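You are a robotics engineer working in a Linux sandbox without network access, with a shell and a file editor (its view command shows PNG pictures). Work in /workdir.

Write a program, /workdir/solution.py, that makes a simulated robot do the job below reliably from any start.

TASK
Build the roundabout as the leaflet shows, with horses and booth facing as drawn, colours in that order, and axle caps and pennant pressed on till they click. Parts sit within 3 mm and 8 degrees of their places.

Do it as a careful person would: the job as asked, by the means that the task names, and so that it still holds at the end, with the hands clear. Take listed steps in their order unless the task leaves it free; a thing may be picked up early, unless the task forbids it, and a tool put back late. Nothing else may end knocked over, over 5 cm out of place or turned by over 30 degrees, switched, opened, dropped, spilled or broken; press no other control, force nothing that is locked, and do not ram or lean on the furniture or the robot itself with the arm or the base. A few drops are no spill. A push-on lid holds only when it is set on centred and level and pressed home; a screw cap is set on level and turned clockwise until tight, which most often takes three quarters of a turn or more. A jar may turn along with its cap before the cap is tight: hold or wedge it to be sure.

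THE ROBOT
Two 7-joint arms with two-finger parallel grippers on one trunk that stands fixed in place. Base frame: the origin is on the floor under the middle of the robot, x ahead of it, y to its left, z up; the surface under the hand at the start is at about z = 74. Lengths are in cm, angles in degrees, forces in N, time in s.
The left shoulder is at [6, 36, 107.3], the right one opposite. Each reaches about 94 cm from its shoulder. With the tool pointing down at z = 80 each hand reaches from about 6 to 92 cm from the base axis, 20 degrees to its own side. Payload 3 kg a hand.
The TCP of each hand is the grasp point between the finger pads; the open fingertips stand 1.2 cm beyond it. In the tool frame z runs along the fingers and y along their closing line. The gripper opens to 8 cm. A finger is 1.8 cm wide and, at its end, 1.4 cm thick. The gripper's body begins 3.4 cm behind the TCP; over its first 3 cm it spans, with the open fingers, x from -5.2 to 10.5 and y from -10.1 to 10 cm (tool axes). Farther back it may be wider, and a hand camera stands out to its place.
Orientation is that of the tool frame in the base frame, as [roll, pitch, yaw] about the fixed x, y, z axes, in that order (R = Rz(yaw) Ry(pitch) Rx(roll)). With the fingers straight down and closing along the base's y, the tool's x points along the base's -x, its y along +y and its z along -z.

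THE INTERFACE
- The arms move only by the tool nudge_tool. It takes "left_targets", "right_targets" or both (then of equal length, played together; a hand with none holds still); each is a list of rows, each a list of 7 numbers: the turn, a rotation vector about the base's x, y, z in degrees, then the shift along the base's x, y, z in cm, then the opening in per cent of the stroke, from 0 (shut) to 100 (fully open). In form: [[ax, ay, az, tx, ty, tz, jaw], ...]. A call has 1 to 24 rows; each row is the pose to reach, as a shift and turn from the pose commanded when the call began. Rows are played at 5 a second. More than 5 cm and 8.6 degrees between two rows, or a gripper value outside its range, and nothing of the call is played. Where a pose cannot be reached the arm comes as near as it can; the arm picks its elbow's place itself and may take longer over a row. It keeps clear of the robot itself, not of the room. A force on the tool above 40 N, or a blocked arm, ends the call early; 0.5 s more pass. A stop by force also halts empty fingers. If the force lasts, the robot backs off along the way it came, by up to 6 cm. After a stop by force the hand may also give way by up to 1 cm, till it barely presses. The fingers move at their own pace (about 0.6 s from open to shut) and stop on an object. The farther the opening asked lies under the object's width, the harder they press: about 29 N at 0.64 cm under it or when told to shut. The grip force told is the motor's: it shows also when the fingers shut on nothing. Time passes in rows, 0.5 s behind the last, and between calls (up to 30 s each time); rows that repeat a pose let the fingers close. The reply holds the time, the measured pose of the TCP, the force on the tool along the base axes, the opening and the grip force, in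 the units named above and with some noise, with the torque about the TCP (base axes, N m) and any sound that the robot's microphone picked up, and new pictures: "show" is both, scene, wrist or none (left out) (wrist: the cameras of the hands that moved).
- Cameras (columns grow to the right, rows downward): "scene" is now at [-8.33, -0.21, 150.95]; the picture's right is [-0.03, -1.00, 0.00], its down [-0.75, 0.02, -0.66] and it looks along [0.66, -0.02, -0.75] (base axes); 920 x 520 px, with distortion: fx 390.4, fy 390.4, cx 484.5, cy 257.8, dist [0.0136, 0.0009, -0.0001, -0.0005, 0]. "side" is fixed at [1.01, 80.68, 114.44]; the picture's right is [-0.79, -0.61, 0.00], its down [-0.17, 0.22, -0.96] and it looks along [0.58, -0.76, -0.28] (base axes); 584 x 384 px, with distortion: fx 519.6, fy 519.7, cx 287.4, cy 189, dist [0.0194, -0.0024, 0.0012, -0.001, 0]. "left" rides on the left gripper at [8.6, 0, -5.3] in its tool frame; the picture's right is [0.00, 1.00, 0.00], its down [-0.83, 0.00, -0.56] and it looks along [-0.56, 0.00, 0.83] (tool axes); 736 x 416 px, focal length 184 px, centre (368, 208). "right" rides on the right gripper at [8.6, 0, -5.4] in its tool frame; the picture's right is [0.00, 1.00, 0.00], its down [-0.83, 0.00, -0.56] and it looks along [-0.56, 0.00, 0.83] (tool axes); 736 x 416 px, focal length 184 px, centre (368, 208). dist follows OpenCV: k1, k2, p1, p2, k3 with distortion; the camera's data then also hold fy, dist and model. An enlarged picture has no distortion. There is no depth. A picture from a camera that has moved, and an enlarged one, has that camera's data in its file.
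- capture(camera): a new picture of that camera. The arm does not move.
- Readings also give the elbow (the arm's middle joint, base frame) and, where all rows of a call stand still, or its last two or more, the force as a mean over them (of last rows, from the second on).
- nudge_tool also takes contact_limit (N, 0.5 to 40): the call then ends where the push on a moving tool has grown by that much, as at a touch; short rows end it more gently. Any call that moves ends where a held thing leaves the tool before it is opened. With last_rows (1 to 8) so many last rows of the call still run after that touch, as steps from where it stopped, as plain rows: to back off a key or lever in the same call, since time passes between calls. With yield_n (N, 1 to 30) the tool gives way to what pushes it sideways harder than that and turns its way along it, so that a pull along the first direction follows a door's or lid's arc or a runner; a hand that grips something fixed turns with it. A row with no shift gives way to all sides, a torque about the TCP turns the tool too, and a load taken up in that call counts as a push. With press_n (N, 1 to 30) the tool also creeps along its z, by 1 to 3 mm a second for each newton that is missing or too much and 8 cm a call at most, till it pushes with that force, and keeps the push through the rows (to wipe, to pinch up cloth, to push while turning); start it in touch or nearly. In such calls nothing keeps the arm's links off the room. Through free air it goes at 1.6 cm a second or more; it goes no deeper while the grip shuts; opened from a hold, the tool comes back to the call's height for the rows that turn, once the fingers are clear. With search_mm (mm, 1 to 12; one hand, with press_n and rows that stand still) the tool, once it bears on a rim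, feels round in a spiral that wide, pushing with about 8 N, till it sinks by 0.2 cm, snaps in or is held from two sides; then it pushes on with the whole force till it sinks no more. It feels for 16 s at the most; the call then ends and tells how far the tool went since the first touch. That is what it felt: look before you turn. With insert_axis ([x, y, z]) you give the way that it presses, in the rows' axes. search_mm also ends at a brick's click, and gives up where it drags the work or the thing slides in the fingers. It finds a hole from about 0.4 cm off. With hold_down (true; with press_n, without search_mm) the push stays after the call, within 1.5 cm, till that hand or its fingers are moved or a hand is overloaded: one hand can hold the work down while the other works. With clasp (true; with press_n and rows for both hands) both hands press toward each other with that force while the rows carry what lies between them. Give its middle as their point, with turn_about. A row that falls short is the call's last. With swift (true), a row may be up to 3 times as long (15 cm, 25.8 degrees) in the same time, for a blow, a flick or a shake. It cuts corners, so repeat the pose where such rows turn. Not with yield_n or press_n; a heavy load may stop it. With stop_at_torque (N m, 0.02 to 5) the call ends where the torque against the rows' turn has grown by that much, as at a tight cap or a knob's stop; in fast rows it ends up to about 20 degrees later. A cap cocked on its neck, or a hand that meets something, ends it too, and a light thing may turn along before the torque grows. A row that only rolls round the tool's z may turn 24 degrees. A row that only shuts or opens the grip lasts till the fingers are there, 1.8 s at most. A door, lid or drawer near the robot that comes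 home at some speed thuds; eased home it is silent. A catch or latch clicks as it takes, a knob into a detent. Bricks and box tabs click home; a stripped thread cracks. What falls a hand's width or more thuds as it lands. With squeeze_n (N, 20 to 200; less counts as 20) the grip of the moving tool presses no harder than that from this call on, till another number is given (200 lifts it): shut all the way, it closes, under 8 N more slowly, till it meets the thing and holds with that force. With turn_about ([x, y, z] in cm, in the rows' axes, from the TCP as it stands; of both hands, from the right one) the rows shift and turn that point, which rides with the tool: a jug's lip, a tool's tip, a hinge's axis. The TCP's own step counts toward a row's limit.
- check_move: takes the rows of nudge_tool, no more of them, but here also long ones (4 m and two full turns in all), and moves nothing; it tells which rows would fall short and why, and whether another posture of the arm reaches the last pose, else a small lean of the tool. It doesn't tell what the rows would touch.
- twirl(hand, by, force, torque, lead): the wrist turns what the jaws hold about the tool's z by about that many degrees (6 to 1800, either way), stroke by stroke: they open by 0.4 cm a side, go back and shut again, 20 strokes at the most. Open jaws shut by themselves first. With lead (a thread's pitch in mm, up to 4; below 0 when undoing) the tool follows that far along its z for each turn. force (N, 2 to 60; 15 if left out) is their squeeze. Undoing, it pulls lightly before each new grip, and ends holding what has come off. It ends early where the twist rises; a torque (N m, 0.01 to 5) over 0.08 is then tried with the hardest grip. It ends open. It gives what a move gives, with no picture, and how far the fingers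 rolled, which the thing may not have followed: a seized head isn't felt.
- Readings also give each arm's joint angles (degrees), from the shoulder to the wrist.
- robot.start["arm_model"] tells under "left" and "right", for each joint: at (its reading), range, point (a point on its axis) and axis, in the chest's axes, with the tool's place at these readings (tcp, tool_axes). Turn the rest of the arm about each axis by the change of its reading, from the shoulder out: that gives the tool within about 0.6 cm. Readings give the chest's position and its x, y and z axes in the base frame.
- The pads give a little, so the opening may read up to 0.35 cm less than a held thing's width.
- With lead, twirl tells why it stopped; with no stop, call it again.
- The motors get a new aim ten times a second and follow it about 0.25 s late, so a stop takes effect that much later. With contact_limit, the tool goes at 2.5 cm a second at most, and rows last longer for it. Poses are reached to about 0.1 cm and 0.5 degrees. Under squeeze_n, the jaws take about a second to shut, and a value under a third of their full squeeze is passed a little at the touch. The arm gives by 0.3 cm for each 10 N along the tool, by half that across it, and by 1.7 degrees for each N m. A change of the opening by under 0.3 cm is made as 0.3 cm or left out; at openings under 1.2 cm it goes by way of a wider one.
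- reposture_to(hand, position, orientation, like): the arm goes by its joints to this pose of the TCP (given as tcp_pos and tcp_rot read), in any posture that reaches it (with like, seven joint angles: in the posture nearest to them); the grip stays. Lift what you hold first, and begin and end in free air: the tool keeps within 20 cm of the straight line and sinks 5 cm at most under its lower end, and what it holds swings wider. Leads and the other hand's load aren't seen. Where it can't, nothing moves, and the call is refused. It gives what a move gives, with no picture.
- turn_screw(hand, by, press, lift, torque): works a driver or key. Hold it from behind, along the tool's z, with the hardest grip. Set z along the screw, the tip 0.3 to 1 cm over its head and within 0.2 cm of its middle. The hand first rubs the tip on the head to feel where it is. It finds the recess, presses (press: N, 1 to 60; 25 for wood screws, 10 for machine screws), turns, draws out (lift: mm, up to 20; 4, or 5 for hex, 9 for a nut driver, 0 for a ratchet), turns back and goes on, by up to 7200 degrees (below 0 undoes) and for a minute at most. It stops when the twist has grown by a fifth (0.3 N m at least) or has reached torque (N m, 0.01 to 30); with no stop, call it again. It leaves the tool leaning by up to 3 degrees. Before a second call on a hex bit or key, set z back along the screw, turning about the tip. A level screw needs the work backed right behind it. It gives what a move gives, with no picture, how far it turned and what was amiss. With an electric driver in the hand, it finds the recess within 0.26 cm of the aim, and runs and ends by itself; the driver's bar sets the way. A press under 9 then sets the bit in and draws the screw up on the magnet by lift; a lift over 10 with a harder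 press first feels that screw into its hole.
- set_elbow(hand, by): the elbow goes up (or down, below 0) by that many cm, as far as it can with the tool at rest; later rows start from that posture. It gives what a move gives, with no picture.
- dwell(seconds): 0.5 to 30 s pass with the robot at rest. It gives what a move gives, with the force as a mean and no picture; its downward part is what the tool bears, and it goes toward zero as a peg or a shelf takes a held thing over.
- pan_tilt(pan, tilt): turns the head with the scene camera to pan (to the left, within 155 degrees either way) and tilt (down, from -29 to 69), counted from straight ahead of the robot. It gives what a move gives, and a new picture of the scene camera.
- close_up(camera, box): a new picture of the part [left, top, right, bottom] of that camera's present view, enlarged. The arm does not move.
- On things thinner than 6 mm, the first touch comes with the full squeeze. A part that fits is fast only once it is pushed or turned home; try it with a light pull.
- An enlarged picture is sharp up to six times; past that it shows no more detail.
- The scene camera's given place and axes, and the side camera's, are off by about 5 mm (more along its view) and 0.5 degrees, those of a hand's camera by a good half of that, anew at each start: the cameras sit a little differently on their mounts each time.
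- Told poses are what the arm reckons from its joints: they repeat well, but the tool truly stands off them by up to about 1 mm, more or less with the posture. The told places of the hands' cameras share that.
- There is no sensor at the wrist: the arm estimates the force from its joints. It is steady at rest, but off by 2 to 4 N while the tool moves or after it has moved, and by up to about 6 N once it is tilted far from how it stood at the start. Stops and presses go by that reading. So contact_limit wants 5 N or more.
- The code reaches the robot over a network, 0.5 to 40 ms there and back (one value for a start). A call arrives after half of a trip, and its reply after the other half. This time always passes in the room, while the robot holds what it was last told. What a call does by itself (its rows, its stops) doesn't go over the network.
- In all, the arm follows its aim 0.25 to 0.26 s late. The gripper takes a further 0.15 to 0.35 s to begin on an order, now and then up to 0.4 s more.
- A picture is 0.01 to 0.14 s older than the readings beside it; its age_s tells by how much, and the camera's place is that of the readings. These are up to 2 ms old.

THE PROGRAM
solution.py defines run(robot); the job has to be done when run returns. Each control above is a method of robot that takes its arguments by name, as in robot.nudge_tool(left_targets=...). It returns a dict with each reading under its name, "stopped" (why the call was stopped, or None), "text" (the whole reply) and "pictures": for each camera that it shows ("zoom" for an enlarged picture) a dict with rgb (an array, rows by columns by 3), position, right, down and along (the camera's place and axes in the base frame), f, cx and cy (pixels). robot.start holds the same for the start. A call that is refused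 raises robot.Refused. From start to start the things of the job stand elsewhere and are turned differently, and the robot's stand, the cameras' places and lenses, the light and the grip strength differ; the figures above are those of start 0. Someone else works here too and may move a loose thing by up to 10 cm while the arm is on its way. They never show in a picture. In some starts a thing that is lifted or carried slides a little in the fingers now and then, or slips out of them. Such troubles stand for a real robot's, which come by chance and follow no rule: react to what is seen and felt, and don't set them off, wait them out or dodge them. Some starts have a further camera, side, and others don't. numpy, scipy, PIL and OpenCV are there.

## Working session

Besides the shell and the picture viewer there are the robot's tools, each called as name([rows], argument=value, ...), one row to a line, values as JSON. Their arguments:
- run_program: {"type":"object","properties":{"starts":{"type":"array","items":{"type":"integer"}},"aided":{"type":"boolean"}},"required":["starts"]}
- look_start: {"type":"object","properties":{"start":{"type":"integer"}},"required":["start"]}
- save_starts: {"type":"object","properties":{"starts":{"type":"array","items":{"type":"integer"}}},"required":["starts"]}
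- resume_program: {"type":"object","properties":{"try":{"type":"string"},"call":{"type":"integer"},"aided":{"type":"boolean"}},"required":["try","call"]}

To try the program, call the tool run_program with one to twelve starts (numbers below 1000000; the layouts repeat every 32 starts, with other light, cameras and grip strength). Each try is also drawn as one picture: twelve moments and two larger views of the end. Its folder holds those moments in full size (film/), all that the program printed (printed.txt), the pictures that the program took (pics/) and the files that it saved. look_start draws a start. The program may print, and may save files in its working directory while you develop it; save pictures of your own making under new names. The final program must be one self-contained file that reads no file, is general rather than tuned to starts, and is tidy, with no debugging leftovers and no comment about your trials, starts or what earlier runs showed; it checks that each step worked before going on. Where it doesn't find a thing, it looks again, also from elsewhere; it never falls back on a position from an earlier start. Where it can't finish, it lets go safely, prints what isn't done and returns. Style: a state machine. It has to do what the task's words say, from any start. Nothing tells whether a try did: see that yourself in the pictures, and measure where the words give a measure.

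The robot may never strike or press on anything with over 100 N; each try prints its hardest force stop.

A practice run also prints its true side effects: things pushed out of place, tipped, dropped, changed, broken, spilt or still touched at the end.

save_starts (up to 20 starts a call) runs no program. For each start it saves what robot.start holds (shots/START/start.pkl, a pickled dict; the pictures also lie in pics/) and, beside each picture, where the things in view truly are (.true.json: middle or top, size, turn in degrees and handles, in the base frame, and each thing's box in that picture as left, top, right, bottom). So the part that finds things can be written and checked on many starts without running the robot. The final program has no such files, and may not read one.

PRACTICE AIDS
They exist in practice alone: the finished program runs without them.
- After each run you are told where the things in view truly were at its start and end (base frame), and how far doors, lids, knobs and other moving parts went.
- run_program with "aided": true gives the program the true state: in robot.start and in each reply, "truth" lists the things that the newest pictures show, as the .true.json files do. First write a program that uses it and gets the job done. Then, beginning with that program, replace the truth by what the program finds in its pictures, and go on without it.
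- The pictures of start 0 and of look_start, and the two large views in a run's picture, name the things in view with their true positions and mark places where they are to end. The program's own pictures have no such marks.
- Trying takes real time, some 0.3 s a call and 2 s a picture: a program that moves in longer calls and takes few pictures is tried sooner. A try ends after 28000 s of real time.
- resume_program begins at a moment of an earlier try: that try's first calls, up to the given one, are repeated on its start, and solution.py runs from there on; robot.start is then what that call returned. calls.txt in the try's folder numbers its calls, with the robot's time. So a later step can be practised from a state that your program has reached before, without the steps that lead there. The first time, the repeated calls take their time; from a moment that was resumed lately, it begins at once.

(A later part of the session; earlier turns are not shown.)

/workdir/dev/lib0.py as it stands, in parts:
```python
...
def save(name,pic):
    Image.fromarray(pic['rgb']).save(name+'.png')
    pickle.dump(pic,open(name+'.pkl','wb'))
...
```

run_program(starts=[904959,716501,474210,395621,109967,51143])

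```text
start 904959: the program ran to its end; ended at 1046 s after 689 calls; force stops 0; side effects: none; picture: runs/045_start904959/film.png
truly, at the start (base frame, cm): thrust collar middle [76.8, 33.0, 74.4], turned -160.0 degrees; large gear middle [40.3, 18.8, 75.2], turned -38.0 degrees; idler gear middle [73.8, -25.4, 74.5], turned -108.0 degrees; red crank wheel middle [50.9, 17.7, 75.5], turned 66.0 degrees; pay booth middle [60.1, -7.9, 76.1], turned -104.0 degrees; roundabout deck middle [66.0, 28.9, 75.0], turned 85.0 degrees; red horse middle [78.2, 19.7, 75.9], turned -132.0 degrees; teal horse middle [71.3, -9.4, 75.9], turned -115.0 degrees; yellow horse middle [81.6, -31.9, 75.9], turned -58.0 degrees; red horse middle [62.1, -14.0, 75.9], turned 38.0 degrees; teal horse middle [42.1, 3.9, 75.9], turned -54.0 degrees; yellow horse middle [55.4, -5.5, 75.9], turned -53.0 degrees; purple striped drum middle [77.2, 6.9, 75.1], turned -157.0 degrees; red striped drum middle [56.7, -13.2, 75.1], turned 82.0 degrees; striped canopy middle [67.2, -38.8, 75.3], turned -133.0 degrees; axle cap middle [49.2, -0.8, 74.5], turned -34.0 degrees
truly, at the end (base frame, cm): thrust collar middle [64.7, 8.0, 76.4], turned 140.0 degrees; large gear middle [64.7, 8.0, 78.0], turned 149.0 degrees; idler gear middle [64.7, 2.5, 77.3], turned 180.0 degrees; red crank wheel middle [64.7, -0.6, 78.3], turned -90.0 degrees; pay booth middle [69.1, -0.3, 78.1], turned -90.0 degrees; roundabout deck middle [64.7, 8.0, 80.2], turned 150.0 degrees; red horse middle [69.3, 8.0, 81.3], turned 90.0 degrees; teal horse middle [62.4, 4.0, 81.3], turned -29.0 degrees; yellow horse middle [62.4, 11.9, 81.3], turned -150.0 degrees; red horse middle [60.1, 8.0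, 81.3], turned -90.0 degrees; teal horse middle [67.0, 12.0, 81.3], turned 150.0 degrees; yellow horse middle [67.0, 4.0, 81.3], turned 30.0 degrees; purple striped drum middle [64.7, 8.0, 82.3], turned -30.0 degrees; red striped drum middle [64.7, 8.0, 84.5], turned 30.0 degrees; striped canopy middle [64.7, 8.0, 86.9], turned 180.0 degrees; axle cap middle [64.7, 2.5, 78.5], turned 176.0 degrees
The yellow horse slipped out of the fingers.
The canopy slipped out of the fingers.
The canopy slipped out of the fingers.
The roundabout is built.

start 716501: the program ran to its end; ended at 1057 s after 680 calls; force stops 0; side effects: none; picture: runs/045_start716501/film.png
truly, at the start (base frame, cm): thrust collar middle [67.2, -13.7, 74.4], turned -84.0 degrees; large gear middle [59.6, 19.5, 75.2], turned 168.0 degrees; idler gear middle [53.9, 0.0, 74.5], turned -88.0 degrees; red crank wheel middle [65.6, -23.7, 75.5], turned 20.0 degrees; pay booth middle [61.4, -39.5, 76.1], turned 131.0 degrees; roundabout deck middle [74.3, 18.7, 75.0], turned 2.0 degrees; red horse middle [71.5, -20.2, 75.9], turned 27.0 degrees; teal horse middle [46.0, -16.7, 75.9], turned 94.0 degrees; yellow horse middle [72.3, -13.7, 75.9], turned 74.0 degrees; red horse middle [77.0, -8.8, 75.9], turned 17.0 degrees; teal horse middle [55.6, -14.1, 75.9], turned -102.0 degrees; yellow horse middle [45.3, 3.7, 75.9], turned -163.0 degrees; purple striped drum middle [47.8, -26.1, 75.1], turned 139.0 degrees; red striped drum middle [67.3, -36.6, 75.1], turned -66.0 degrees; striped canopy middle [92.0, -33.3, 75.3], turned 146.0 degrees; axle cap middle [60.8, -24.4, 74.5], turned 95.0 degrees
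truly, at the end (base frame, cm): thrust collar middle [64.7, 3.0, 76.4], turned -54.0 degrees; large gear middle [64.7, 3.0, 78.0], turned 30.0 degrees; idler gear middle [64.7, -2.5, 77.3], turned 90.0 degrees; red crank wheel middle [64.7, -5.6, 78.3], turned -90.0 degrees; pay booth middle [69.1, -5.3, 78.1], turned -90.0 degrees; roundabout deck middle [64.7, 3.0, 80.2], turned -150.0 degrees; red horse middle [69.4, 3.1, 81.3], turned 90.0 degrees; teal horse middle [67.0, 7.0, 81.3], turned 150.0 degrees; yellow horse middle [62.4, 6.9, 81.3], turned -149.0 degrees; red horse middle [60.1, 2.9, 81.3], turned -90.0 degrees; teal horse middle [62.5, -1.0, 81.3], turned -30.0 degrees; yellow horse middle [67.1, -1.0, 81.3], turned 30.0 degrees; purple striped drum middle [64.7, 3.0, 82.3], turned -90.0 degrees; red striped drum middle [64.7, 3.0, 84.5], turned -30.0 degrees; striped canopy middle [64.7, 3.0, 86.9], turned 180.0 degrees; axle cap middle [64.7, -2.5, 78.5], turned -40.0 degrees
The yellow horse slipped out of the fingers.
The canopy slipped out of the fingers.
The roundabout is built.

start 474210: the program ran to its end; ended at 983 s after 620 calls; force stops 0; side effects: none; picture: runs/045_start474210/film.png
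truly, at the start (base frame, cm): thrust collar middle [82.1, 9.2, 74.4], turned -109.0 degrees; large gear middle [61.9, 26.4, 75.2], turned -40.0 degrees; idler gear middle [48.1, -20.9, 74.5], turned -84.0 degrees; red crank wheel middle [69.1, -20.6, 75.5], turned -23.0 degrees; pay booth middle [76.9, -13.6, 76.1], turned 154.0 degrees; roundabout deck middle [77.3, 19.8, 75.0], turned 69.0 degrees; red horse middle [59.9, -11.0, 75.9], turned 25.0 degrees; teal horse middle [63.5, -26.0, 75.9], turned 175.0 degrees; yellow horse middle [92.8, -29.4, 75.9], turned 70.0 degrees; red horse middle [59.1, -35.6, 75.9], turned 171.0 degrees; teal horse middle [58.8, 7.4, 75.9], turned 107.0 degrees; yellow horse middle [58.1, 0.6, 75.9], turned -102.0 degrees; purple striped drum middle [80.8, -21.4, 75.1], turned 71.0 degrees; red striped drum middle [54.6, -18.5, 75.1], turned 79.0 degrees; striped canopy middle [75.8, -38.1, 75.3], turned -71.0 degrees; axle cap middle [63.7, 14.1, 74.5], turned -35.0 degrees
truly, at the end (base frame, cm): thrust collar middle [69.7, 3.0, 76.4], turned -4.0 degrees; large gear middle [69.7, 3.0, 78.0], turned -90.0 degrees; idler gear middle [69.7, -2.5, 77.3], turned -90.0 degrees; red crank wheel middle [69.7, -5.6, 78.3], turned -91.0 degrees; pay booth middle [74.1, -5.3, 78.1], turned -90.0 degrees; roundabout deck middle [69.7, 3.0, 80.2], turned -90.0 degrees; red horse middle [65.1, 2.9, 81.3], turned -90.0 degrees; teal horse middle [67.5, -1.0, 81.3], turned -29.0 degrees; yellow horse middle [67.3, 6.9, 81.3], turned -149.0 degrees; red horse middle [74.3, 3.1, 81.3], turned 90.0 degrees; teal horse middle [71.9, 7.0, 81.3], turned 150.0 degrees; yellow horse middle [72.1, -0.9, 81.3], turned 30.0 degrees; purple striped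 drum middle [69.7, 3.0, 82.3], turned -150.0 degrees; red striped drum middle [69.7, 3.0, 84.5], turned -30.0 degrees; striped canopy middle [69.7, 3.0, 86.9], turned -90.0 degrees; axle cap middle [69.7, -5.6, 78.5], turned -6.0 degrees
The roundabout is built.

start 395621: the program ran to its end; ended at 1030 s after 662 calls; force stops 0; side effects: none; picture: runs/045_start395621/film.png
truly, at the start (base frame, cm): thrust collar middle [81.5, 13.7, 74.4], turned 8.0 degrees; large gear middle [54.5, 4.2, 75.2], turned -83.0 degrees; idler gear middle [48.8, 13.0, 74.5], turned 166.0 degrees; red crank wheel middle [66.8, -17.0, 75.5], turned 4.0 degrees; pay booth middle [77.4, -39.2, 76.1], turned -4.0 degrees; roundabout deck middle [66.4, 25.5, 75.0], turned 102.0 degrees; red horse middle [81.6, -14.5, 75.9], turned 128.0 degrees; teal horse middle [52.6, -23.2, 75.9], turned -107.0 degrees; yellow horse middle [68.6, -25.5, 75.9], turned -158.0 degrees; red horse middle [74.8, -22.7, 75.9], turned 43.0 degrees; teal horse middle [80.5, -2.2, 75.9], turned 5.0 degrees; yellow horse middle [56.7, -3.3, 75.9], turned -4.0 degrees; purple striped drum middle [76.3, -12.1, 75.1], turned -83.0 degrees; red striped drum middle [67.6, -34.8, 75.1], turned -15.0 degrees; striped canopy middle [93.0, -33.4, 75.3], turned -10.0 degrees; axle cap middle [72.0, -13.7, 74.5], turned 1.0 degrees
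truly, at the end (base frame, cm): thrust collar middle [69.7, 3.0, 76.4], turned -112.0 degrees; large gear middle [69.7, 3.0, 78.0], turned 150.0 degrees; idler gear middle [69.7, -2.5, 77.3], turned 90.0 degrees; red crank wheel middle [69.7, -5.6, 78.3], turned -90.0 degrees; pay booth middle [74.1, -5.3, 78.1], turned -90.0 degrees; roundabout deck middle [69.7, 3.0, 80.2], turned -91.0 degrees; red horse middle [65.1, 3.0, 81.4], turned -91.0 degrees; teal horse middle [72.1, 7.0, 81.3], turned 149.0 degrees; yellow horse middle [67.4, 7.0, 81.3], turned -150.0 degrees; red horse middle [74.3, 3.0, 81.3], turned 89.0 degrees; teal horse middle [67.4, -1.0, 81.4], turned -30.0 degrees; yellow horse middle [72.0, -0.9, 81.3], turned 29.0 degrees; purple striped drum middle [69.7, 3.0, 82.3], turned -91.0 degrees; red striped drum middle [69.7, 3.0, 84.5], turned -30.0 degrees; striped canopy middle [69.7, 3.0, 86.9], turned -45.0 degrees; axle cap middle [69.7, -5.6, 78.5], turned 61.0 degrees
The pennant slipped out of the fingers.
The roundabout is built.

start 109967: the program ran to its end; ended at 1059 s after 708 calls; force stops 0; side effects: none; picture: runs/045_start109967/film.png
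truly, at the start (base frame, cm): thrust collar middle [76.8, 23.2, 74.4], turned 155.0 degrees; large gear middle [50.8, 29.8, 75.2], turned 154.0 degrees; idler gear middle [49.1, 20.1, 74.5], turned -153.0 degrees; red crank wheel middle [48.7, 2.9, 75.5], turned -175.0 degrees; pay booth middle [62.3, -10.9, 76.1], turned -33.0 degrees; roundabout deck middle [67.7, 26.3, 75.0], turned 178.0 degrees; red horse middle [78.3, -5.8, 75.9], turned 152.0 degrees; teal horse middle [45.4, 10.9, 75.9], turned 98.0 degrees; yellow horse middle [69.9, -9.2, 75.9], turned 73.0 degrees; red horse middle [77.4, 18.6, 75.9], turned 126.0 degrees; teal horse middle [55.1, -25.3, 75.9], turned 163.0 degrees; yellow horse middle [55.6, -6.5, 75.9], turned 54.0 degrees; purple striped drum middle [74.0, 13.7, 75.1], turned -13.0 degrees; red striped drum middle [86.3, -30.8, 75.1], turned -127.0 degrees; striped canopy middle [69.6, -23.7, 75.3], turned -170.0 degrees; axle cap middle [54.9, -17.3, 74.5], turned -82.0 degrees
truly, at the end (base frame, cm): thrust collar middle [64.7, 8.0, 76.4], turned 67.0 degrees; large gear middle [64.7, 8.0, 78.0], turned 150.0 degrees; idler gear middle [64.7, 2.5, 77.3], turned 90.0 degrees; red crank wheel middle [64.7, -0.6, 78.3], turned -90.0 degrees; pay booth middle [69.1, -0.3, 78.1], turned -90.0 degrees; roundabout deck middle [64.7, 8.0, 80.2], turned -30.0 degrees; red horse middle [60.1, 7.9, 81.3], turned -90.0 degrees; teal horse middle [67.0, 12.1, 81.3], turned 150.0 degrees; yellow horse middle [62.3, 12.0, 81.3], turned -149.0 degrees; red horse middle [69.3, 8.1, 81.3], turned 90.0 degrees; teal horse middle [62.5, 4.0, 81.3], turned -30.0 degrees; yellow horse middle [67.1, 4.1, 81.3], turned 31.0 degrees; purple striped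 drum middle [64.7, 8.0, 82.3], turned -30.0 degrees; red striped drum middle [64.7, 8.0, 84.5], turned 30.0 degrees; striped canopy middle [64.7, 8.0, 86.9], turned -135.0 degrees; axle cap middle [64.7, 2.5, 78.5], turned -158.0 degrees
The idler gear slipped out of the fingers.
The deck slipped out of the fingers.
The canopy slipped out of the fingers.
The roundabout is built.

start 51143: the program ran to its end; ended at 882 s after 569 calls; force stops 0; side effects: none; picture: runs/045_start51143/film.png
truly, at the start (base frame, cm): thrust collar middle [79.2, 7.4, 74.4], turned -154.0 degrees; large gear middle [62.0, 33.0, 75.2], turned 84.0 degrees; idler gear middle [73.0, -9.9, 74.5], turned -98.0 degrees; red crank wheel middle [76.8, -16.9, 75.5], turned 86.0 degrees; pay booth middle [82.4, -17.9, 76.1], turned 75.0 degrees; roundabout deck middle [76.6, 25.4, 75.0], turned -36.0 degrees; red horse middle [57.2, 3.4, 75.9], turned -43.0 degrees; teal horse middle [82.6, -2.3, 75.9], turned 102.0 degrees; yellow horse middle [47.8, 1.6, 75.9], turned -146.0 degrees; red horse middle [44.3, -3.8, 75.9], turned 59.0 degrees; teal horse middle [57.4, -17.4, 75.9], turned -23.0 degrees; yellow horse middle [49.5, -12.1, 75.9], turned -170.0 degrees; purple striped drum middle [61.1, 18.7, 75.1], turned -69.0 degrees; red striped drum middle [90.8, -25.9, 75.1], turned 111.0 degrees; striped canopy middle [85.3, -37.5, 75.3], turned 33.0 degrees; axle cap middle [81.3, 12.3, 74.5], turned 153.0 degrees
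truly, at the end (base frame, cm): thrust collar middle [69.7, 8.0, 76.4], turned 161.0 degrees; large gear middle [69.7, 8.0, 78.0], turned 90.0 degrees; idler gear middle [69.7, 2.5, 77.3], turned 0.0 degrees; red crank wheel middle [69.7, -0.6, 78.3], turned -89.0 degrees; pay booth middle [74.1, -0.2, 78.1], turned -90.0 degrees; roundabout deck middle [69.7, 8.0, 80.2], turned 150.0 degrees; red horse middle [74.3, 8.0, 81.3], turned 90.0 degrees; teal horse middle [67.5, 4.0, 81.3], turned -31.0 degrees; yellow horse middle [72.1, 4.0, 81.3], turned 30.0 degrees; red horse middle [65.1, 8.0, 81.3], turned -90.0 degrees; teal horse middle [72.1, 12.0, 81.3], turned 150.0 degrees; yellow horse middle [67.4, 12.0, 81.3], turned -150.0 degrees; purple striped drum middle [69.7, 8.0, 82.3], turned -90.0 degrees; red striped drum middle [69.7, 8.0, 84.5], turned 150.0 degrees; striped canopy middle [69.7, 8.0, 86.9], turned 0.0 degrees; axle cap middle [69.7, -0.6, 78.5], turned -101.0 degrees
The roundabout is built.
```

```bash
cd /workdir/dev; cat mont.py; ls ../runs/044_start246382/pics | tail -8; python -c "
from PIL import Image
print(Image.open('../runs/044_start246382/film/11_925s.png').size)"
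```

```text
import sys,glob,json
from PIL import Image, ImageDraw
run=glob.glob('/workdir/runs/'+sys.argv[1])[0]; cols=int(sys.argv[2]); ns=list(map(int,sys.argv[3:]))
calls=[int(l.split()[0]) for l in open(run+'/calls.txt') if 'close_up' in l]; pics=sorted(glob.glob(run+'/pics/*_zoom.png'),key=lambda p:int(p.split('/')[-1].split('_')[0]))
m=dict(zip(calls,pics)); W=1760//cols; H=W*416//736
S=Image.new('RGB',(cols*W,-(-len(ns)//cols)*H))
for i,n in enumerate(ns):
    im=Image.open(m[n]).convert('RGB').rotate(180).resize((W,H)).point(lambda v:min(255,int(v*1.4))); ImageDraw.Draw(im).text((4,4),str(n),fill=(255,255,0)); S.paste(im,(i%cols*W,i//cols*H))
    d=json.load(open(m[n][:-3]+'json')); print(n,{k:[round(x,2) for x in v] for k,v in d.items() if k in('position','right')})
S.save('/workdir/dev/s1.png')
611_zoom.json
611_zoom.png
616_zoom.json
616_zoom.png
617_zoom.json
617_zoom.png
626_zoom.json
626_zoom.png
(640, 400)
```

```bash
cd /workdir/dev; cat > last.py <<'E'
import sys,glob
from PIL import Image, ImageDraw
runs=[r for p in sys.argv[1:] for r in sorted(glob.glob('/workdir/runs/'+p))]
cols=3; W=600; H=W*416//736
S=Image.new('RGB',(cols*W,-(-len(runs)//cols)*H))
for i,run in enumerate(runs):
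    pics=sorted(glob.glob(run+'/pics/*_zoom.png'),key=lambda p:int(p.split('/')[-1].split('_')[0]))
    im=Image.open(pics[-1]).convert('RGB').rotate(180).resize((W,H)).point(lambda v:min(255,int(v*1.4))); ImageDraw.Draw(im).text((4,4),run.split('/')[-1],fill=(255,255,0)); S.paste(im,(i%cols*W,i//cols*H))
S.save('s1.png')
E
python last.py '044*' '045*'
```

```text
(no output)
```

View /workdir/dev/s1.png

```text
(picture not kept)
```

```bash
cd /workdir; cat dev/src/j_job.py
```

```text
# ---------------------------------------------------------------------------------------------
# The job
# ---------------------------------------------------------------------------------------------

class State(Enum):
    SURVEY = auto()
    CALIBRATE = auto()
    REHEARSE = auto()
    CHOOSE = auto()
    SEARCH = auto()
    EXAMINE = auto()
    SHIFT_MODEL = auto()
    APPROACH = auto()
    GRASP = auto()
    CARRY = auto()
    FIND_MODEL = auto()
    LOWER = auto()
    PRESS = auto()
    RELEASE = auto()
    CHECK = auto()
    RECOVER = auto()
    RETREAT = auto()
    DONE = auto()


TOUCH, GUIDED = 6.0, (10.0, 14.0)   # N: at a touch; where a pin's chamfer guides a part, at first and later
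FEELING = 7.0           # the last stretch of a hand's way down, in which a touch stops it
HEADROOM = 2.0          # that a travelling hand keeps over the heights
MAST_GRIP = (0, 0, MAST_HEIGHT - 1.5)
MODEL_LIFT, MODEL_WEIGHT = 1.7, 22.0    # cm, N
FEW_GRIPS = 15          # a part with fewer ways to be taken may turn out to have none
SEARCH_ROUND = 6        # looks for missing parts, the first of them with the head
DITHER = [(0, 0), (0, 0), (0.12, 0), (-0.12, 0), (0, 0.1), (0, -0.1)]   # along and across the camera's view


def flight(arm, goal, lowest, hop, skyline, points):
    """The lowest clear way to a pose: where to rise to, and the poses and postures to swing
    through, in which no joint turns by more than a hop (degrees) from one to the next."""
    kinematics = arm.kinematics
    postures = np.array([arm.joints, kinematics.solve([goal])[0][0]])
    for level in np.arange(lowest, max(lowest, 118) + 1, 2.0):
        start, end = (raised(tool, max(level - tool[2, 3], 0)) for tool in (arm.aim, goal))
        postures, misses = kinematics.solve([start, end], postures, rounds=6)
        path = np.linspace(*postures, 40)
        touching = skyline.touches(kinematics.links(path))
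        leaving = np.logical_and.accumulate(touching[:-1])
        if (misses.max() < 0.3 and touching.sum() == leaving.sum()
                and overhang(skyline.hand, kinematics.forward(path)[0], points).max() < -HEADROOM):
            hops = np.linspace(*postures, int(np.abs(postures[1] - postures[0]).max() / hop) + 2)[1:]
            return start, list(zip([*kinematics.forward(hops)[0][:-1], end], hops))
    return None, []


def twist(thing, place):
    """By how much a thing is turned from the nearest of the ways in which it looks right in its place."""
    period = thing.kind.period
    return wrapped(heading((inverse(place) @ thing.pose)[:, 0]), period) if period else 0.0


def sits(thing, seat, place):
    """Whether a thing is well within the tolerance of its place. What is pressed on may face any way."""
    return length((thing.pose - place)[:3, 3]) < 0.25 and (seat.pressed or abs(twist(thing, place)) < 7)


def on_table(where):
    """The level pose of the base that is nearest to a pose."""
    return shift(*where[:2, 3], TABLE_HEIGHT + PLATE_HEIGHT) @ turn(Z, heading(where[:, 0]))


class Job:
    """The state machine: each state is a method that returns the next state."""

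    def __init__(self, robot):
        self.robot = robot
        self.arms = [Arm(robot, side) for side in ("left", "right")]
        self.site = self.head = self.head_fix = self.base_seen = self.explained = None
        self.seat = self.plan = self.held = self.origin = self.lookout = self.doubtful = None
        self.errands, self.barred = [], []
        self.tries = collections.Counter()
        self.given_up = False

    def run(self):
        state = State.SURVEY
        while state is not State.DONE:
            try:
                state = getattr(self, state.name.lower())()
            except Slipped:
                state = State.RECOVER
            except self.robot.Refused as refusal:
                state = State.DONE if self.exhausted("refusal", 2) else self.give_up(refusal)
        undone = [seat.kind.name for seat in SEATS if not self.site or seat not in self.site.fitted]
        print("Not fitted: " + ", ".join(undone) if undone else "The roundabout is built.")

    def give_up(self, reason):
        print("Giving up:", reason)
        self.given_up = True
        return self.replan(None) if self.held else State.RETREAT

    def exhausted(self, what, limit):
        """Counts a try at something for the present seat; tells whether there were too many."""
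        self.tries[what, self.seat] += 1
        return self.tries[what, self.seat] > limit

    # Moving

    def body(self, arm):
        """Points on a hand and on what it holds, in the tool frame."""
        points = hand_points(round(max(arm.jaw, arm.opening), 1), 1.0)
        if self.held and arm is self.plan.arm:
            points = np.concatenate([points, carry(inverse(self.plan.grip), self.held.kind.mesh.points(0.6))])
        return points

    def hovering(self, arm, tool, least=0.0):
        """The pose raised until the hand is over all that stands near."""
        return raised(tool, max(overhang(self.site.skyline(self.held).hand, [tool], self.body(arm))[0], least))

    def fly(self, arm, goal):
        """Takes a hand up and over all that is in the way, to above a pose."""
        skyline, points = self.site.skyline(self.held), self.body(arm)
        low = min(arm.aim[2, 3], goal[2, 3])
        for lowest, hop in ((low, 130), (low, 45), (106, 45)):
            start, hops = flight(arm, goal, lowest, hop, skyline, points)
            if hops and arm.move(start, rest=0) and all(arm.swing(*hop) for hop in hops):
                return True
        return False

    def travel(self, arm, goal):
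        """Parks the other hand and brings this one to a pose, if need be by way of open space."""
        self.park([other for other in self.arms if other is not arm and goal is not arm.park])
        hub = (48, arm.park[1, 3] / 2, 100)
        if not (self.fly(arm, goal) or all(
                self.fly(arm, stop) for stop in (pose(arm.aim[:3, :3], hub), pose(goal[:3, :3], hub), goal))):
            return False
        if arm.aim[2, 3] - goal[2, 3] > FEELING + 1 and not arm.move(raised(goal, FEELING), stride=2.5, rest=0):
            return False
        return distance(arm.aim, goal) < 0.05 or arm.move(goal, stride=0.5, contact_limit=2 * TOUCH)

    def park(self, arms):
        for arm in arms:
            if distance(arm.tool, arm.park) > 1:
                self.travel(arm, arm.park)

    def visit(self, point, yaws, onward=np.eye(4)):
        """Brings a hand over a point, its camera looking toward one of the yaws, from where it can
        also make an onward motion; gives its arm."""
        skyline, choices = self.site.skyline(), []
        for arm in self.arms:
            tools = np.array([self.hovering(arm, hand_pose(point, yaw, lean)) for yaw in yaws for lean in (0, -25, 25)])
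            costs = (np.maximum(strain(arm, tools, skyline), strain(arm, onward @ tools, skyline))
                     + (tools[:, 2, 3] - point[2]) / 4 + 3 * (1 + tools[:, 2, 2]) + distance(arm.tool, tools[0]) / 40)
            choices += [(cost, arm, tool) for cost, tool in zip(costs, tools) if np.isfinite(cost)]
        choices.sort(key=lambda choice: choice[0])
        return next((arm for _, arm, tool in choices[:3] if self.travel(arm, tool)), None)

    # Looking

    def head_view(self, attempt):
        self.park(self.arms)
        view = scene_view(self.robot, attempt)
        view.camera = view.camera @ self.head_fix
        return view

    def look_at(self, arm, thing, margin):
        """An enlarged view of a thing, in which the fingers and all other things can hide it."""
        view = arm.look(carry(thing.pose, thing.kind.mesh.vertices), margin)
        return view.behind(self.site.items(thing) + arm.fingers)

    def sight(self, arm, thing):
        """Measures where a loose thing lies, or forgets it if it is not there; tells which."""
        view = self.look_at(arm, thing, 1.5)
        if thing.propped:
            seen = prop(thing.kind, view, view.project(thing.middle), self.site.items(thing), [thing.pose])
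            seen.faced = True
        else:
            seen = flagged(relocate(thing, view, 1.0), view)
        if thing.kind is BOOTH:
            seen = fronted(seen, thing, view)
        if seen.score < LIKELY:
            self.forget(thing)
        else:
            thing.pose, thing.score, thing.faced = seen.pose, seen.score, seen.faced
        return thing in self.site.loose

    def forget(self, thing):
        """Counts a thing as missing. Where it has surely been is worth a look later on."""
        self.site.loose.remove(thing)
        if thing.faced or thing.score > SURE:
            self.lookout = thing.middle

    def missing(self):
        """The kinds of the parts that are neither fitted nor known to lie somewhere."""
        wanted = collections.Counter(seat.kind for seat in SEATS if seat not in self.site.fitted)
        return list((wanted - collections.Counter(thing.kind for thing in self.site.loose)).elements())

    def find_parts(self, view):
        """Adds the missing parts that a view shows to what is known; they are then no longer clutter.
        What has fallen on the model is the first to be moved."""
        things = detect(view, self.missing(), self.site.items())
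        self.site.loose += things
        self.errands = [thing for thing in things if thing.propped] + self.errands
        self.explained |= cv2.dilate(silhouette(self.head, [thing.item for thing in things]), disc(8)) > 0
        self.site.clutter = clutter(self.head, self.explained)

    def measure_grip(self):
        """Measures how the part sits in the fingers; tells whether it has slid."""
        plan, thing = self.plan, self.held
        arm, before = plan.arm, plan.grip
        thing.pose = arm.tool @ inverse(plan.grip)
        if arm.opening < 0.4 * min(pinch.width for pinch in thing.kind.pinches):
            raise Slipped
        view = self.look_at(arm, thing, 1.0)
        seen = refit(thing, view)
        thing.score = seen.score
        if seen.score > LIKELY:
            thing.pose, plan.grip = seen.pose, inverse(seen.pose) @ arm.tool
        return distance(before, plan.grip) > 0.25

    def measure_model(self, arm):
        """Measures where the base stands; tells whether it is about where it was believed to be."""
        site = self.site
        view = arm.look(carry(site.base, BASE.vertices * (1, 1, 0)), 2.0).behind(site.items()[1:] + arm.fingers)
        base, score = fit_base([site.base @ turn(Z, spin) for spin in (0, -7, 7, -14, 14)], view, 2.0)
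        if score > LIKELY:
            site.move_base(on_table(base))
        return score > LIKELY

    def measure_seat(self):
        """Finds the deck, or else the base with what is on its mast, and so the plan's seat;
        tells whether they are there."""
        plan, site = self.plan, self.site
        arm, seat, frame = plan.arm, plan.seat, site.where(plan.seat)
        if seat.on_deck:
            group, spread = [site.fitted[DECK_SEAT]], (0.1, 0.1, 0.07, 1.0, 1.0, 3.0)
        else:
            group = [thing for other, thing in site.fitted.items() if other.on_mast]
            spread = (0.15, 0.15, 0.07, 0.2, 0.2, 0.7)
        items = [(BASE, site.base)] * (not seat.on_deck) + [thing.item for thing in group]
        screens = [thing.item for thing in (*site.fitted.values(), *site.loose) if thing not in group] + arm.fingers
        origin = items[0][1]
        view = arm.look([frame[:3, 3], plan.thing.middle, origin[:3, 3]], 5.5)
        step, score = track(items, screens, view, spread)
        if score < 0.3:
            return False
        plan.frame = nudged(origin, step) @ inverse(origin) @ frame
        if seat.on_deck:
            site.move_deck(nudged(origin, step))
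        else:
            site.move_base(on_table(nudged(origin, step)))
        return True

    def square_deck(self):
        """Turns the deck, by the horse that is held on its pins, back to where the leaflet has it."""
        plan, deck = self.plan, self.site.fitted[DECK_SEAT]
        arm, before, angle = plan.arm, plan.arm.tool, twist(deck, self.site.where(DECK_SEAT))
        if abs(angle) > 1:
            arm.move(spun(arm.aim, -angle, deck.middle), stride=0.1, rest=2, contact_limit=TOUCH)
            motion = spun(np.eye(4), difference(before, arm.tool)[5], deck.middle)
            plan.frame = motion @ plan.frame
            self.site.move_deck(motion @ deck.pose)

    def peer_round(self):
        """Measures a seat that the held part hides from beside it, and comes back over it."""
        plan = self.plan
        arm = plan.arm
        aside = shift(*polar(-9, arm.kinematics.bearing(plan.over[:3, 3]))) @ plan.over
        return self.travel(arm, self.hovering(arm, aside)) and self.measure_seat() and self.travel(arm, plan.over)

    # Choosing

    def adopt(self, plans):
        """Takes the best of the plans whose poses have not been found out of reach."""
        def allowed(plan):
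            return not any(arm is plan.arm and min(distance(tool, plan.pick), distance(tool, plan.place)) < 2.5
                           for arm, tool in self.barred)

        plan = next(filter(allowed, sorted(plans, key=lambda plan: plan.cost)), None)
        self.plan = plan or self.plan
        return bool(plan)

    def replan(self, seat):
        """Finds a new way to a seat or a free spot for the held part; else it goes back where it lay."""
        plan = self.plan
        picks = {plan.arm: Grips.of([(plan.grip, plan.width, 0.0, 0.0)])}
        plans = Planner(self.site, plan.thing, seat).options(picks)
        if not self.adopt([replace(other, cost=other.cost + distance(plan.place, other.place) / 5) for other in plans]):
            self.plan = replace(plan, frame=None, stance=self.origin @ inverse(plan.grip))
        return State.CARRY

    # States

    def survey(self):
        """Finds the base with the head camera."""
        if self.exhausted("survey", 4):
            return self.give_up("the cameras don't find the base")
        for arm in self.arms:
            arm.move(raised(arm.tool, max(108 - arm.tool[2, 3], 0)), rest=0)
            arm.move(arm.park)
        self.head = scene_view(self.robot, self.tries["survey", None] - 1)
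        base, score = find_base(self.head)
        if score < 0.5:
            return State.SURVEY
        self.explained = cv2.dilate(silhouette(self.head, [(BASE, base)]), disc(8)) > 0
        self.site, self.base_seen = Site(self.arms, on_table(base), clutter(self.head, self.explained)), base
        return State.CALIBRATE

    def calibrate(self):
        """Finds how the three cameras sit from their views of the base, then finds the parts."""
        site, bases = self.site, []
        middle, plate = carry(site.base, BASE.middle * (1, 1, 0)), carry(site.base, BASE.vertices * (1, 1, 0))
        for arm in self.arms:
            views, bearing = [], arm.kinematics.bearing(middle)
            over = middle + (*polar(-8, bearing), 17 + self.tries["survey", None])
< truncated lines 315-333 >
...                 (3, 2, 2), difference(told, site.base @ inverse(self.base_seen) @ told))
        self.head.camera = nudged(told, step)
        self.head_fix = inverse(told) @ self.head.camera
        self.find_parts(self.head)
        self.lookout = self.head.on_level(self.head.project(carry(site.base, (0, 0, 9))), TABLE_HEIGHT)
        return State.REHEARSE

    def rehearse(self):
        """Finds the parts that lie or that the growing model would hem in, to move them beforehand."""
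        if self.missing() and self.tries["search", None] < SEARCH_ROUND:
            return State.SEARCH
        future = self.site.supposing(self.site.base)
        for seat in SEATS:
            planners = [Planner(future, thing, seat) for thing in future.loose if thing.kind is seat.kind]
            if planners:
                later = max(planners, key=lambda planner: planner.leeway)
                now = Planner(self.site, later.thing, None)
                hemmed = later.leeway < FEW_GRIPS and later.leeway <= now.leeway / 2
                self.errands += [later.thing] * bool(hemmed or tilt(later.thing.pose) > 20)
                future.loose.remove(later.thing)
            future.fitted[seat] = Thing(seat.kind, future.where(seat))
        return State.CHOOSE

    def choose(self):
        """Picks the next part to move and a plan for it."""
        site = self.site
        self.errands = [errand for errand in self.errands if isinstance(errand, Berth) or errand in site.loose]
        self.seat = next((seat for seat in SEATS if seat not in site.fitted), None)
        if self.given_up or not self.seat:
            return State.RETREAT
        if self.exhausted("choose", 40):
            return self.give_up(f"the {self.seat.kind.name} would not go on")
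        if self.errands and isinstance(self.errands[0], Berth):
            return State.SHIFT_MODEL
        seat = None if self.errands else self.seat
        things = (list(itertools.takewhile(lambda errand: errand in site.loose, self.errands))
                  or [thing for thing in site.loose if thing.kind is seat.kind])
        if not things or (self.missing() and self.tries["search", self.seat] % SEARCH_ROUND):
            return State.SEARCH
        if self.adopt([plan for thing in things for plan in Planner(site, thing, seat).options()]):
            return State.APPROACH
        self.doubtful = things[0]
        if not self.tries[self.doubtful, self.seat]:
            return State.EXAMINE
        way = [] if self.exhausted("clear the way", 6) else site.clearing(things[0], seat)
        if way or self.errands:
            self.errands = way + self.errands if way else self.errands[1:]
        elif self.barred:
            self.barred = []
        else:
            return State.EXAMINE
        return State.CHOOSE

    def examine(self):
        """Takes a close look, each time from another side, at a part for which there is no plan."""
        thing = self.doubtful
        if self.exhausted(thing, 4):
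            return self.give_up(f"no hand can take the {thing.kind.name}")
        arm = self.visit(thing.middle, np.array([0, 120, 240]) + 40 * self.tries[thing, self.seat])
        thing.awkward = True
        if not arm and thing.score < SURE:
            self.forget(thing)
        return State.CHOOSE if arm and self.sight(arm, thing) else State.SEARCH

    def search(self):
        """Looks for the missing parts: with the head, and in between with a hand from close by, round
        the model and where a part was last seen or, at first, where the mast hides the table."""
        if self.exhausted("search", 3 * SEARCH_ROUND):
            return self.give_up(f"the {self.seat.kind.name} is nowhere to be seen")
        count = self.tries["search", self.seat]
        if count % SEARCH_ROUND == 1:
            view = self.head_view(count // SEARCH_ROUND)
            bare = bare_table(view)
            for thing in list(self.site.loose):
                covered = bare[silhouette(view, [thing.item]) > 0]
                if thing.kind.colour != GREY and covered.sum() > 0.6 * len(covered):
                    self.site.loose.remove(thing)
        else:
            centre = self.site.base[:3, 3] if count % 2 else self.lookout
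            yaw = 137.5 * count
            point = np.array([*centre[:2] + polar(1.5 * count // 2, yaw + 180), TABLE_HEIGHT])
            height = 14 + 2 * max((kind.mesh.radius for kind in self.missing()), default=0)
            arm = self.visit(point + (0, 0, height), (yaw - 40, yaw, yaw + 40))
            if not arm:
                return State.SEARCH if self.seat else State.REHEARSE
            arm.grip(STROKE)
            view = arm.look([point], 10.0)
        self.find_parts(view)
        return State.CHOOSE if self.seat else State.REHEARSE

    def shift_model(self):
        """Lifts the model a little by its mast and stands it on the first errand's berth. The mast is
        off the middle, so the model hangs level only if the fingers close along the base."""
        site, berth = self.site, self.errands[0].pose
        if distance(site.base, berth) < 0.3 or self.exhausted(self.errands[0], 4):
            self.errands.pop(0)
            return State.CHOOSE
        others = site.lying_in(site.swept(berth) & ~site.swept(site.base))
        if others:
            self.errands = others + self.errands
            return State.CHOOSE
        mast, motion = carry(site.base, MAST_GRIP), berth @ inverse(site.base)
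        lengthwise = heading(site.base[:, 0]) + np.array([-90, 90])
        arm = self.visit(mast, lengthwise, motion) or self.visit(mast, range(0, 360, 30), motion)
        if not arm or not self.measure_model(arm):
            return State.FIND_MODEL
        pick = pose(arm.aim[:3, :3], carry(site.base, MAST_GRIP))
        grip = inverse(site.base) @ pick
        arm.move(raised(pick, 4), jaw=3.0, rest=4)
        if arm.move(pick, stride=0.5, contact_limit=TOUCH + 2):
            unloaded = arm.force[2]
            with contextlib.suppress(Slipped):
                arm.grip(0)
                arm.move(raised(arm.aim, MODEL_LIFT), stride=0.25, rest=2)
                arm.move(raised(berth @ grip, MODEL_LIFT), stride=0.5, contact_limit=MODEL_WEIGHT)
                arm.move(raised(arm.aim, pick[2, 3] - arm.aim[2, 3] - 0.15), stride=0.15,
                         contact_limit=np.clip(unloaded - arm.force[2], 0, MODEL_WEIGHT) + TOUCH)
            site.move_base(on_table(arm.tool @ inverse(grip)))
            arm.grip(3.0)
        arm.move(raised(arm.aim, 4), stride=1.0)
        return State.CHOOSE if self.measure_model(arm) else State.FIND_MODEL

    def approach(self):
        """Hovers over the part and measures where it lies."""
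        plan = self.plan
        arm, thing = plan.arm, plan.thing
        arm.jaw, believed = min(plan.width + 3.5, STROKE), thing.pose
        if not self.travel(arm, self.hovering(arm, plan.pick, 2.0)) or not arm.reaches(plan.pick):
            self.barred.append((arm, plan.pick))
            return State.CHOOSE
        if not self.sight(arm, thing):
            return State.SEARCH
        if not thing.faced and not self.exhausted(("side", thing), 3 if thing.kind is BOOTH else 1):
            aside = 65 + 25 * (self.tries[("side", thing), self.seat] % 3)
            other = self.visit(thing.middle, hand_yaw(plan.pick) + np.array([-aside, aside]))
            return State.CHOOSE if not other or self.sight(other, thing) else State.SEARCH
        if distance(believed, thing.pose) < 0.15:
            return State.GRASP
        plans = Planner(self.site, thing, plan.seat).options()
        for other in plans:
            other.cost -= 2.0 * (other.arm is arm and distance(other.pick, plan.pick) < 1.2)
        if not self.adopt(plans):
            return State.CHOOSE
        if self.plan.arm is arm and distance(self.plan.pick, plan.pick) < 1.5:
            return State.GRASP
        return State.CHOOSE if self.exhausted("approach", 10) else State.APPROACH

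    def grasp(self):
        """Goes down round the part, shuts the fingers and lifts it."""
        plan = self.plan
        arm, thing, pick = plan.arm, plan.thing, plan.pick
        above, wide = raised(pick, arm.tool[2, 3] - pick[2, 3]), span(plan.width, plan.skew) + 2 * GAP
        arm.move(above, jaw=wide, rest=4)
        arm.move(pick, stride=0.5, contact_limit=TOUCH)
        if arm.tool[2, 3] - pick[2, 3] < 0.2:
            if arm.stopped:
                arm.move(raised(arm.tool, 0.08))
            arm.grip(0)
        if arm.jaw or not -0.45 < arm.opening - plan.width < 0.25:
            arm.grip(wide)
            arm.move(above)
            self.barred += [(arm, pick)] * self.exhausted("grasp", 1)
            return State.CHOOSE
        gripped = inverse(plan.grip)
        gripped[(0, 2), 3] = (inverse(arm.tool) @ pick @ gripped)[(0, 2), 3]
        self.held, self.origin, plan.grip = thing, arm.tool, inverse(gripped)
        arm.move(above, stride=1.5)
        return State.CARRY

    def carry(self):
        """Brings the part over its place and lines it up."""
        plan = self.plan
        arm = plan.arm
        if self.exhausted("carry", 60):
            return State.RELEASE if self.given_up else self.give_up(f"the {plan.thing.kind.name} can't be put down")
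        if self.measure_grip():
            return self.replan(plan.seat)
        over = plan.over
        if distance(arm.tool, over) > 1 and not (self.travel(arm, over) and arm.reaches(plan.place)):
            self.barred.append((arm, plan.place))
            return self.replan(plan.seat)
        for _ in range(3):
            if self.measure_grip():
                return self.replan(plan.seat)
            if plan.seated and not self.measure_seat():
                return State.LOWER if self.peer_round() else State.FIND_MODEL
            over, before = plan.over, arm.tool
            arm.move(over, rest=2)
            if distance(before, over) < 0.15:
                break
        return State.LOWER

    def find_model(self):
        """The model is not where it was: finds it again with the head."""
        view = self.head_view(self.tries["find model", self.seat])
        base, score = find_base(view.behind(self.site.assembly()[1:]))
        if score > 0.4:
            self.site.move_base(on_table(base))
        if self.exhausted("find model", 8) or (score < 0.4 and self.exhausted("miss model", 2)):
            return self.give_up("the model is not in sight")
        return self.replan(self.plan.seat) if self.held else State.CHOOSE

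    def miss(self):
        """The part did not go on its pin: it is lined up anew, or set down to be taken afresh."""
        self.tries["thread", self.plan.seat] += 1
        return State.CARRY if self.tries["thread", self.plan.seat] % len(DITHER) else self.replan(None)

    def lower(self):
        """Lowers the part until it is in its place or meets something."""
        plan = self.plan
        arm, seat, above = plan.arm, plan.seat, plan.arm.aim
        drop = above[2, 3] - plan.place[2, 3]
        if not plan.seated:
            arm.move(raised(above, -drop), stride=0.25, contact_limit=TOUCH)
            return State.RELEASE
        attempt, unloaded = self.tries["thread", seat] % len(DITHER), arm.force[2]
        aside = turn(Z, hand_yaw(above))[:2, :2] @ DITHER[attempt]
        if aside.any():
            arm.move(shift(*aside) @ above)
        threaded, arm.clicked = shift(*aside, -min(drop - 0.05, HOVER + 0.8)) @ above, False
        arm.move(threaded, stride=0.15, contact_limit=GUIDED[attempt > 0])
        bearing = arm.tool[2, 3] - threaded[2, 3] > 0.12 and arm.force[2] > unloaded + TOUCH
        if (above[2, 3] - arm.tool[2, 3] < HOVER + 0.35 or (bearing and not seat.pressed)
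                or (seat.on_two_pins and self.measure_grip())):
            arm.move(above)
            return self.miss()
        if seat.pressed:
            return State.PRESS
        for short, stride in ((0.7, 0.45), (0.03, 0.15), (0.03, 0.15)):
            way = arm.tool[2, 3] - plan.place[2, 3] - short
            if way > 0.07:
                arm.move(raised(arm.aim, -way), stride=stride, contact_limit=TOUCH + 2)
                if arm.stopped and arm.tool[2, 3] - (plan.frame @ plan.grip)[2, 3] < seat.fall:
                    break
        return State.RELEASE

    def press(self):
        """Pushes a cap or the pennant on till it clicks."""
        arm = self.plan.arm
        for force in (16, 24, 30):
            if not arm.clicked:
                arm.move(arm.aim, rest=12, press_n=force, insert_axis=[0, 0, -1])
        if arm.clicked:
            return State.RELEASE
        arm.move(self.plan.over, stride=0.5)
        return self.miss()

    def release(self):
        """Lets go and rises."""
        plan = self.plan
        arm = plan.arm
        if arm.stopped:
            arm.move(raised(arm.tool, 0.05))
        if plan.seated and plan.seat.on_deck and arm.opening > plan.width / 2:
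            self.square_deck()
        self.held.pose = arm.tool @ inverse(plan.grip)
        self.held.propped = self.held.awkward = False
        self.held = None
        arm.grip(plan.width + 2 * GAP)
        arm.move(self.hovering(arm, arm.aim, 2.0), stride=1.0)
        arm.grip(min(plan.width + 3.5, STROKE))
        return State.CHECK

    def check(self):
        """Sees where the part has come to rest."""
        plan, site = self.plan, self.site
        thing = plan.thing
        self.errands = [other for other in self.errands if other is not thing]
        if plan.seated:
            thing.pose = shift(*thing.pose[:2, 3], plan.frame[2, 3]) @ turn(Z, heading(thing.pose[:, 0]))
        elif tilt(thing.pose) < thing.kind.stands + 5:
            thing.pose = shift(*thing.pose[:2, 3], TABLE_HEIGHT) @ turn(Z, heading(thing.pose[:, 0]))
        if (self.sight(plan.arm, thing) and plan.seated and sits(thing, plan.seat, plan.frame)
                and (plan.arm.clicked or not plan.seat.pressed)):
            site.loose.remove(thing)
            thing.pose = site.where(plan.seat) @ turn(Z, twist(thing, plan.frame))
            site.fitted[plan.seat] = thing
            self.barred = []
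        return State.CHOOSE

    def recover(self):
        """The part has left the fingers: it may have fallen into its place, else it has to be found."""
        plan, thing = self.plan, self.held
        if not thing:
            return State.CHOOSE
        print(f"The {thing.kind.name} slipped out of the fingers.")
        if distance(raised(plan.arm.tool, plan.place[2, 3] - plan.arm.tool[2, 3]), plan.place) < 0.5:
            return State.RELEASE
        thing.pose, self.held = plan.arm.tool @ inverse(plan.grip), None
        self.forget(thing)
        return State.SEARCH

    def retreat(self):
        """Parks both hands."""
        if self.site:
            self.park(self.arms)
        return State.DONE


def run(robot):
    Job(robot).run()
```

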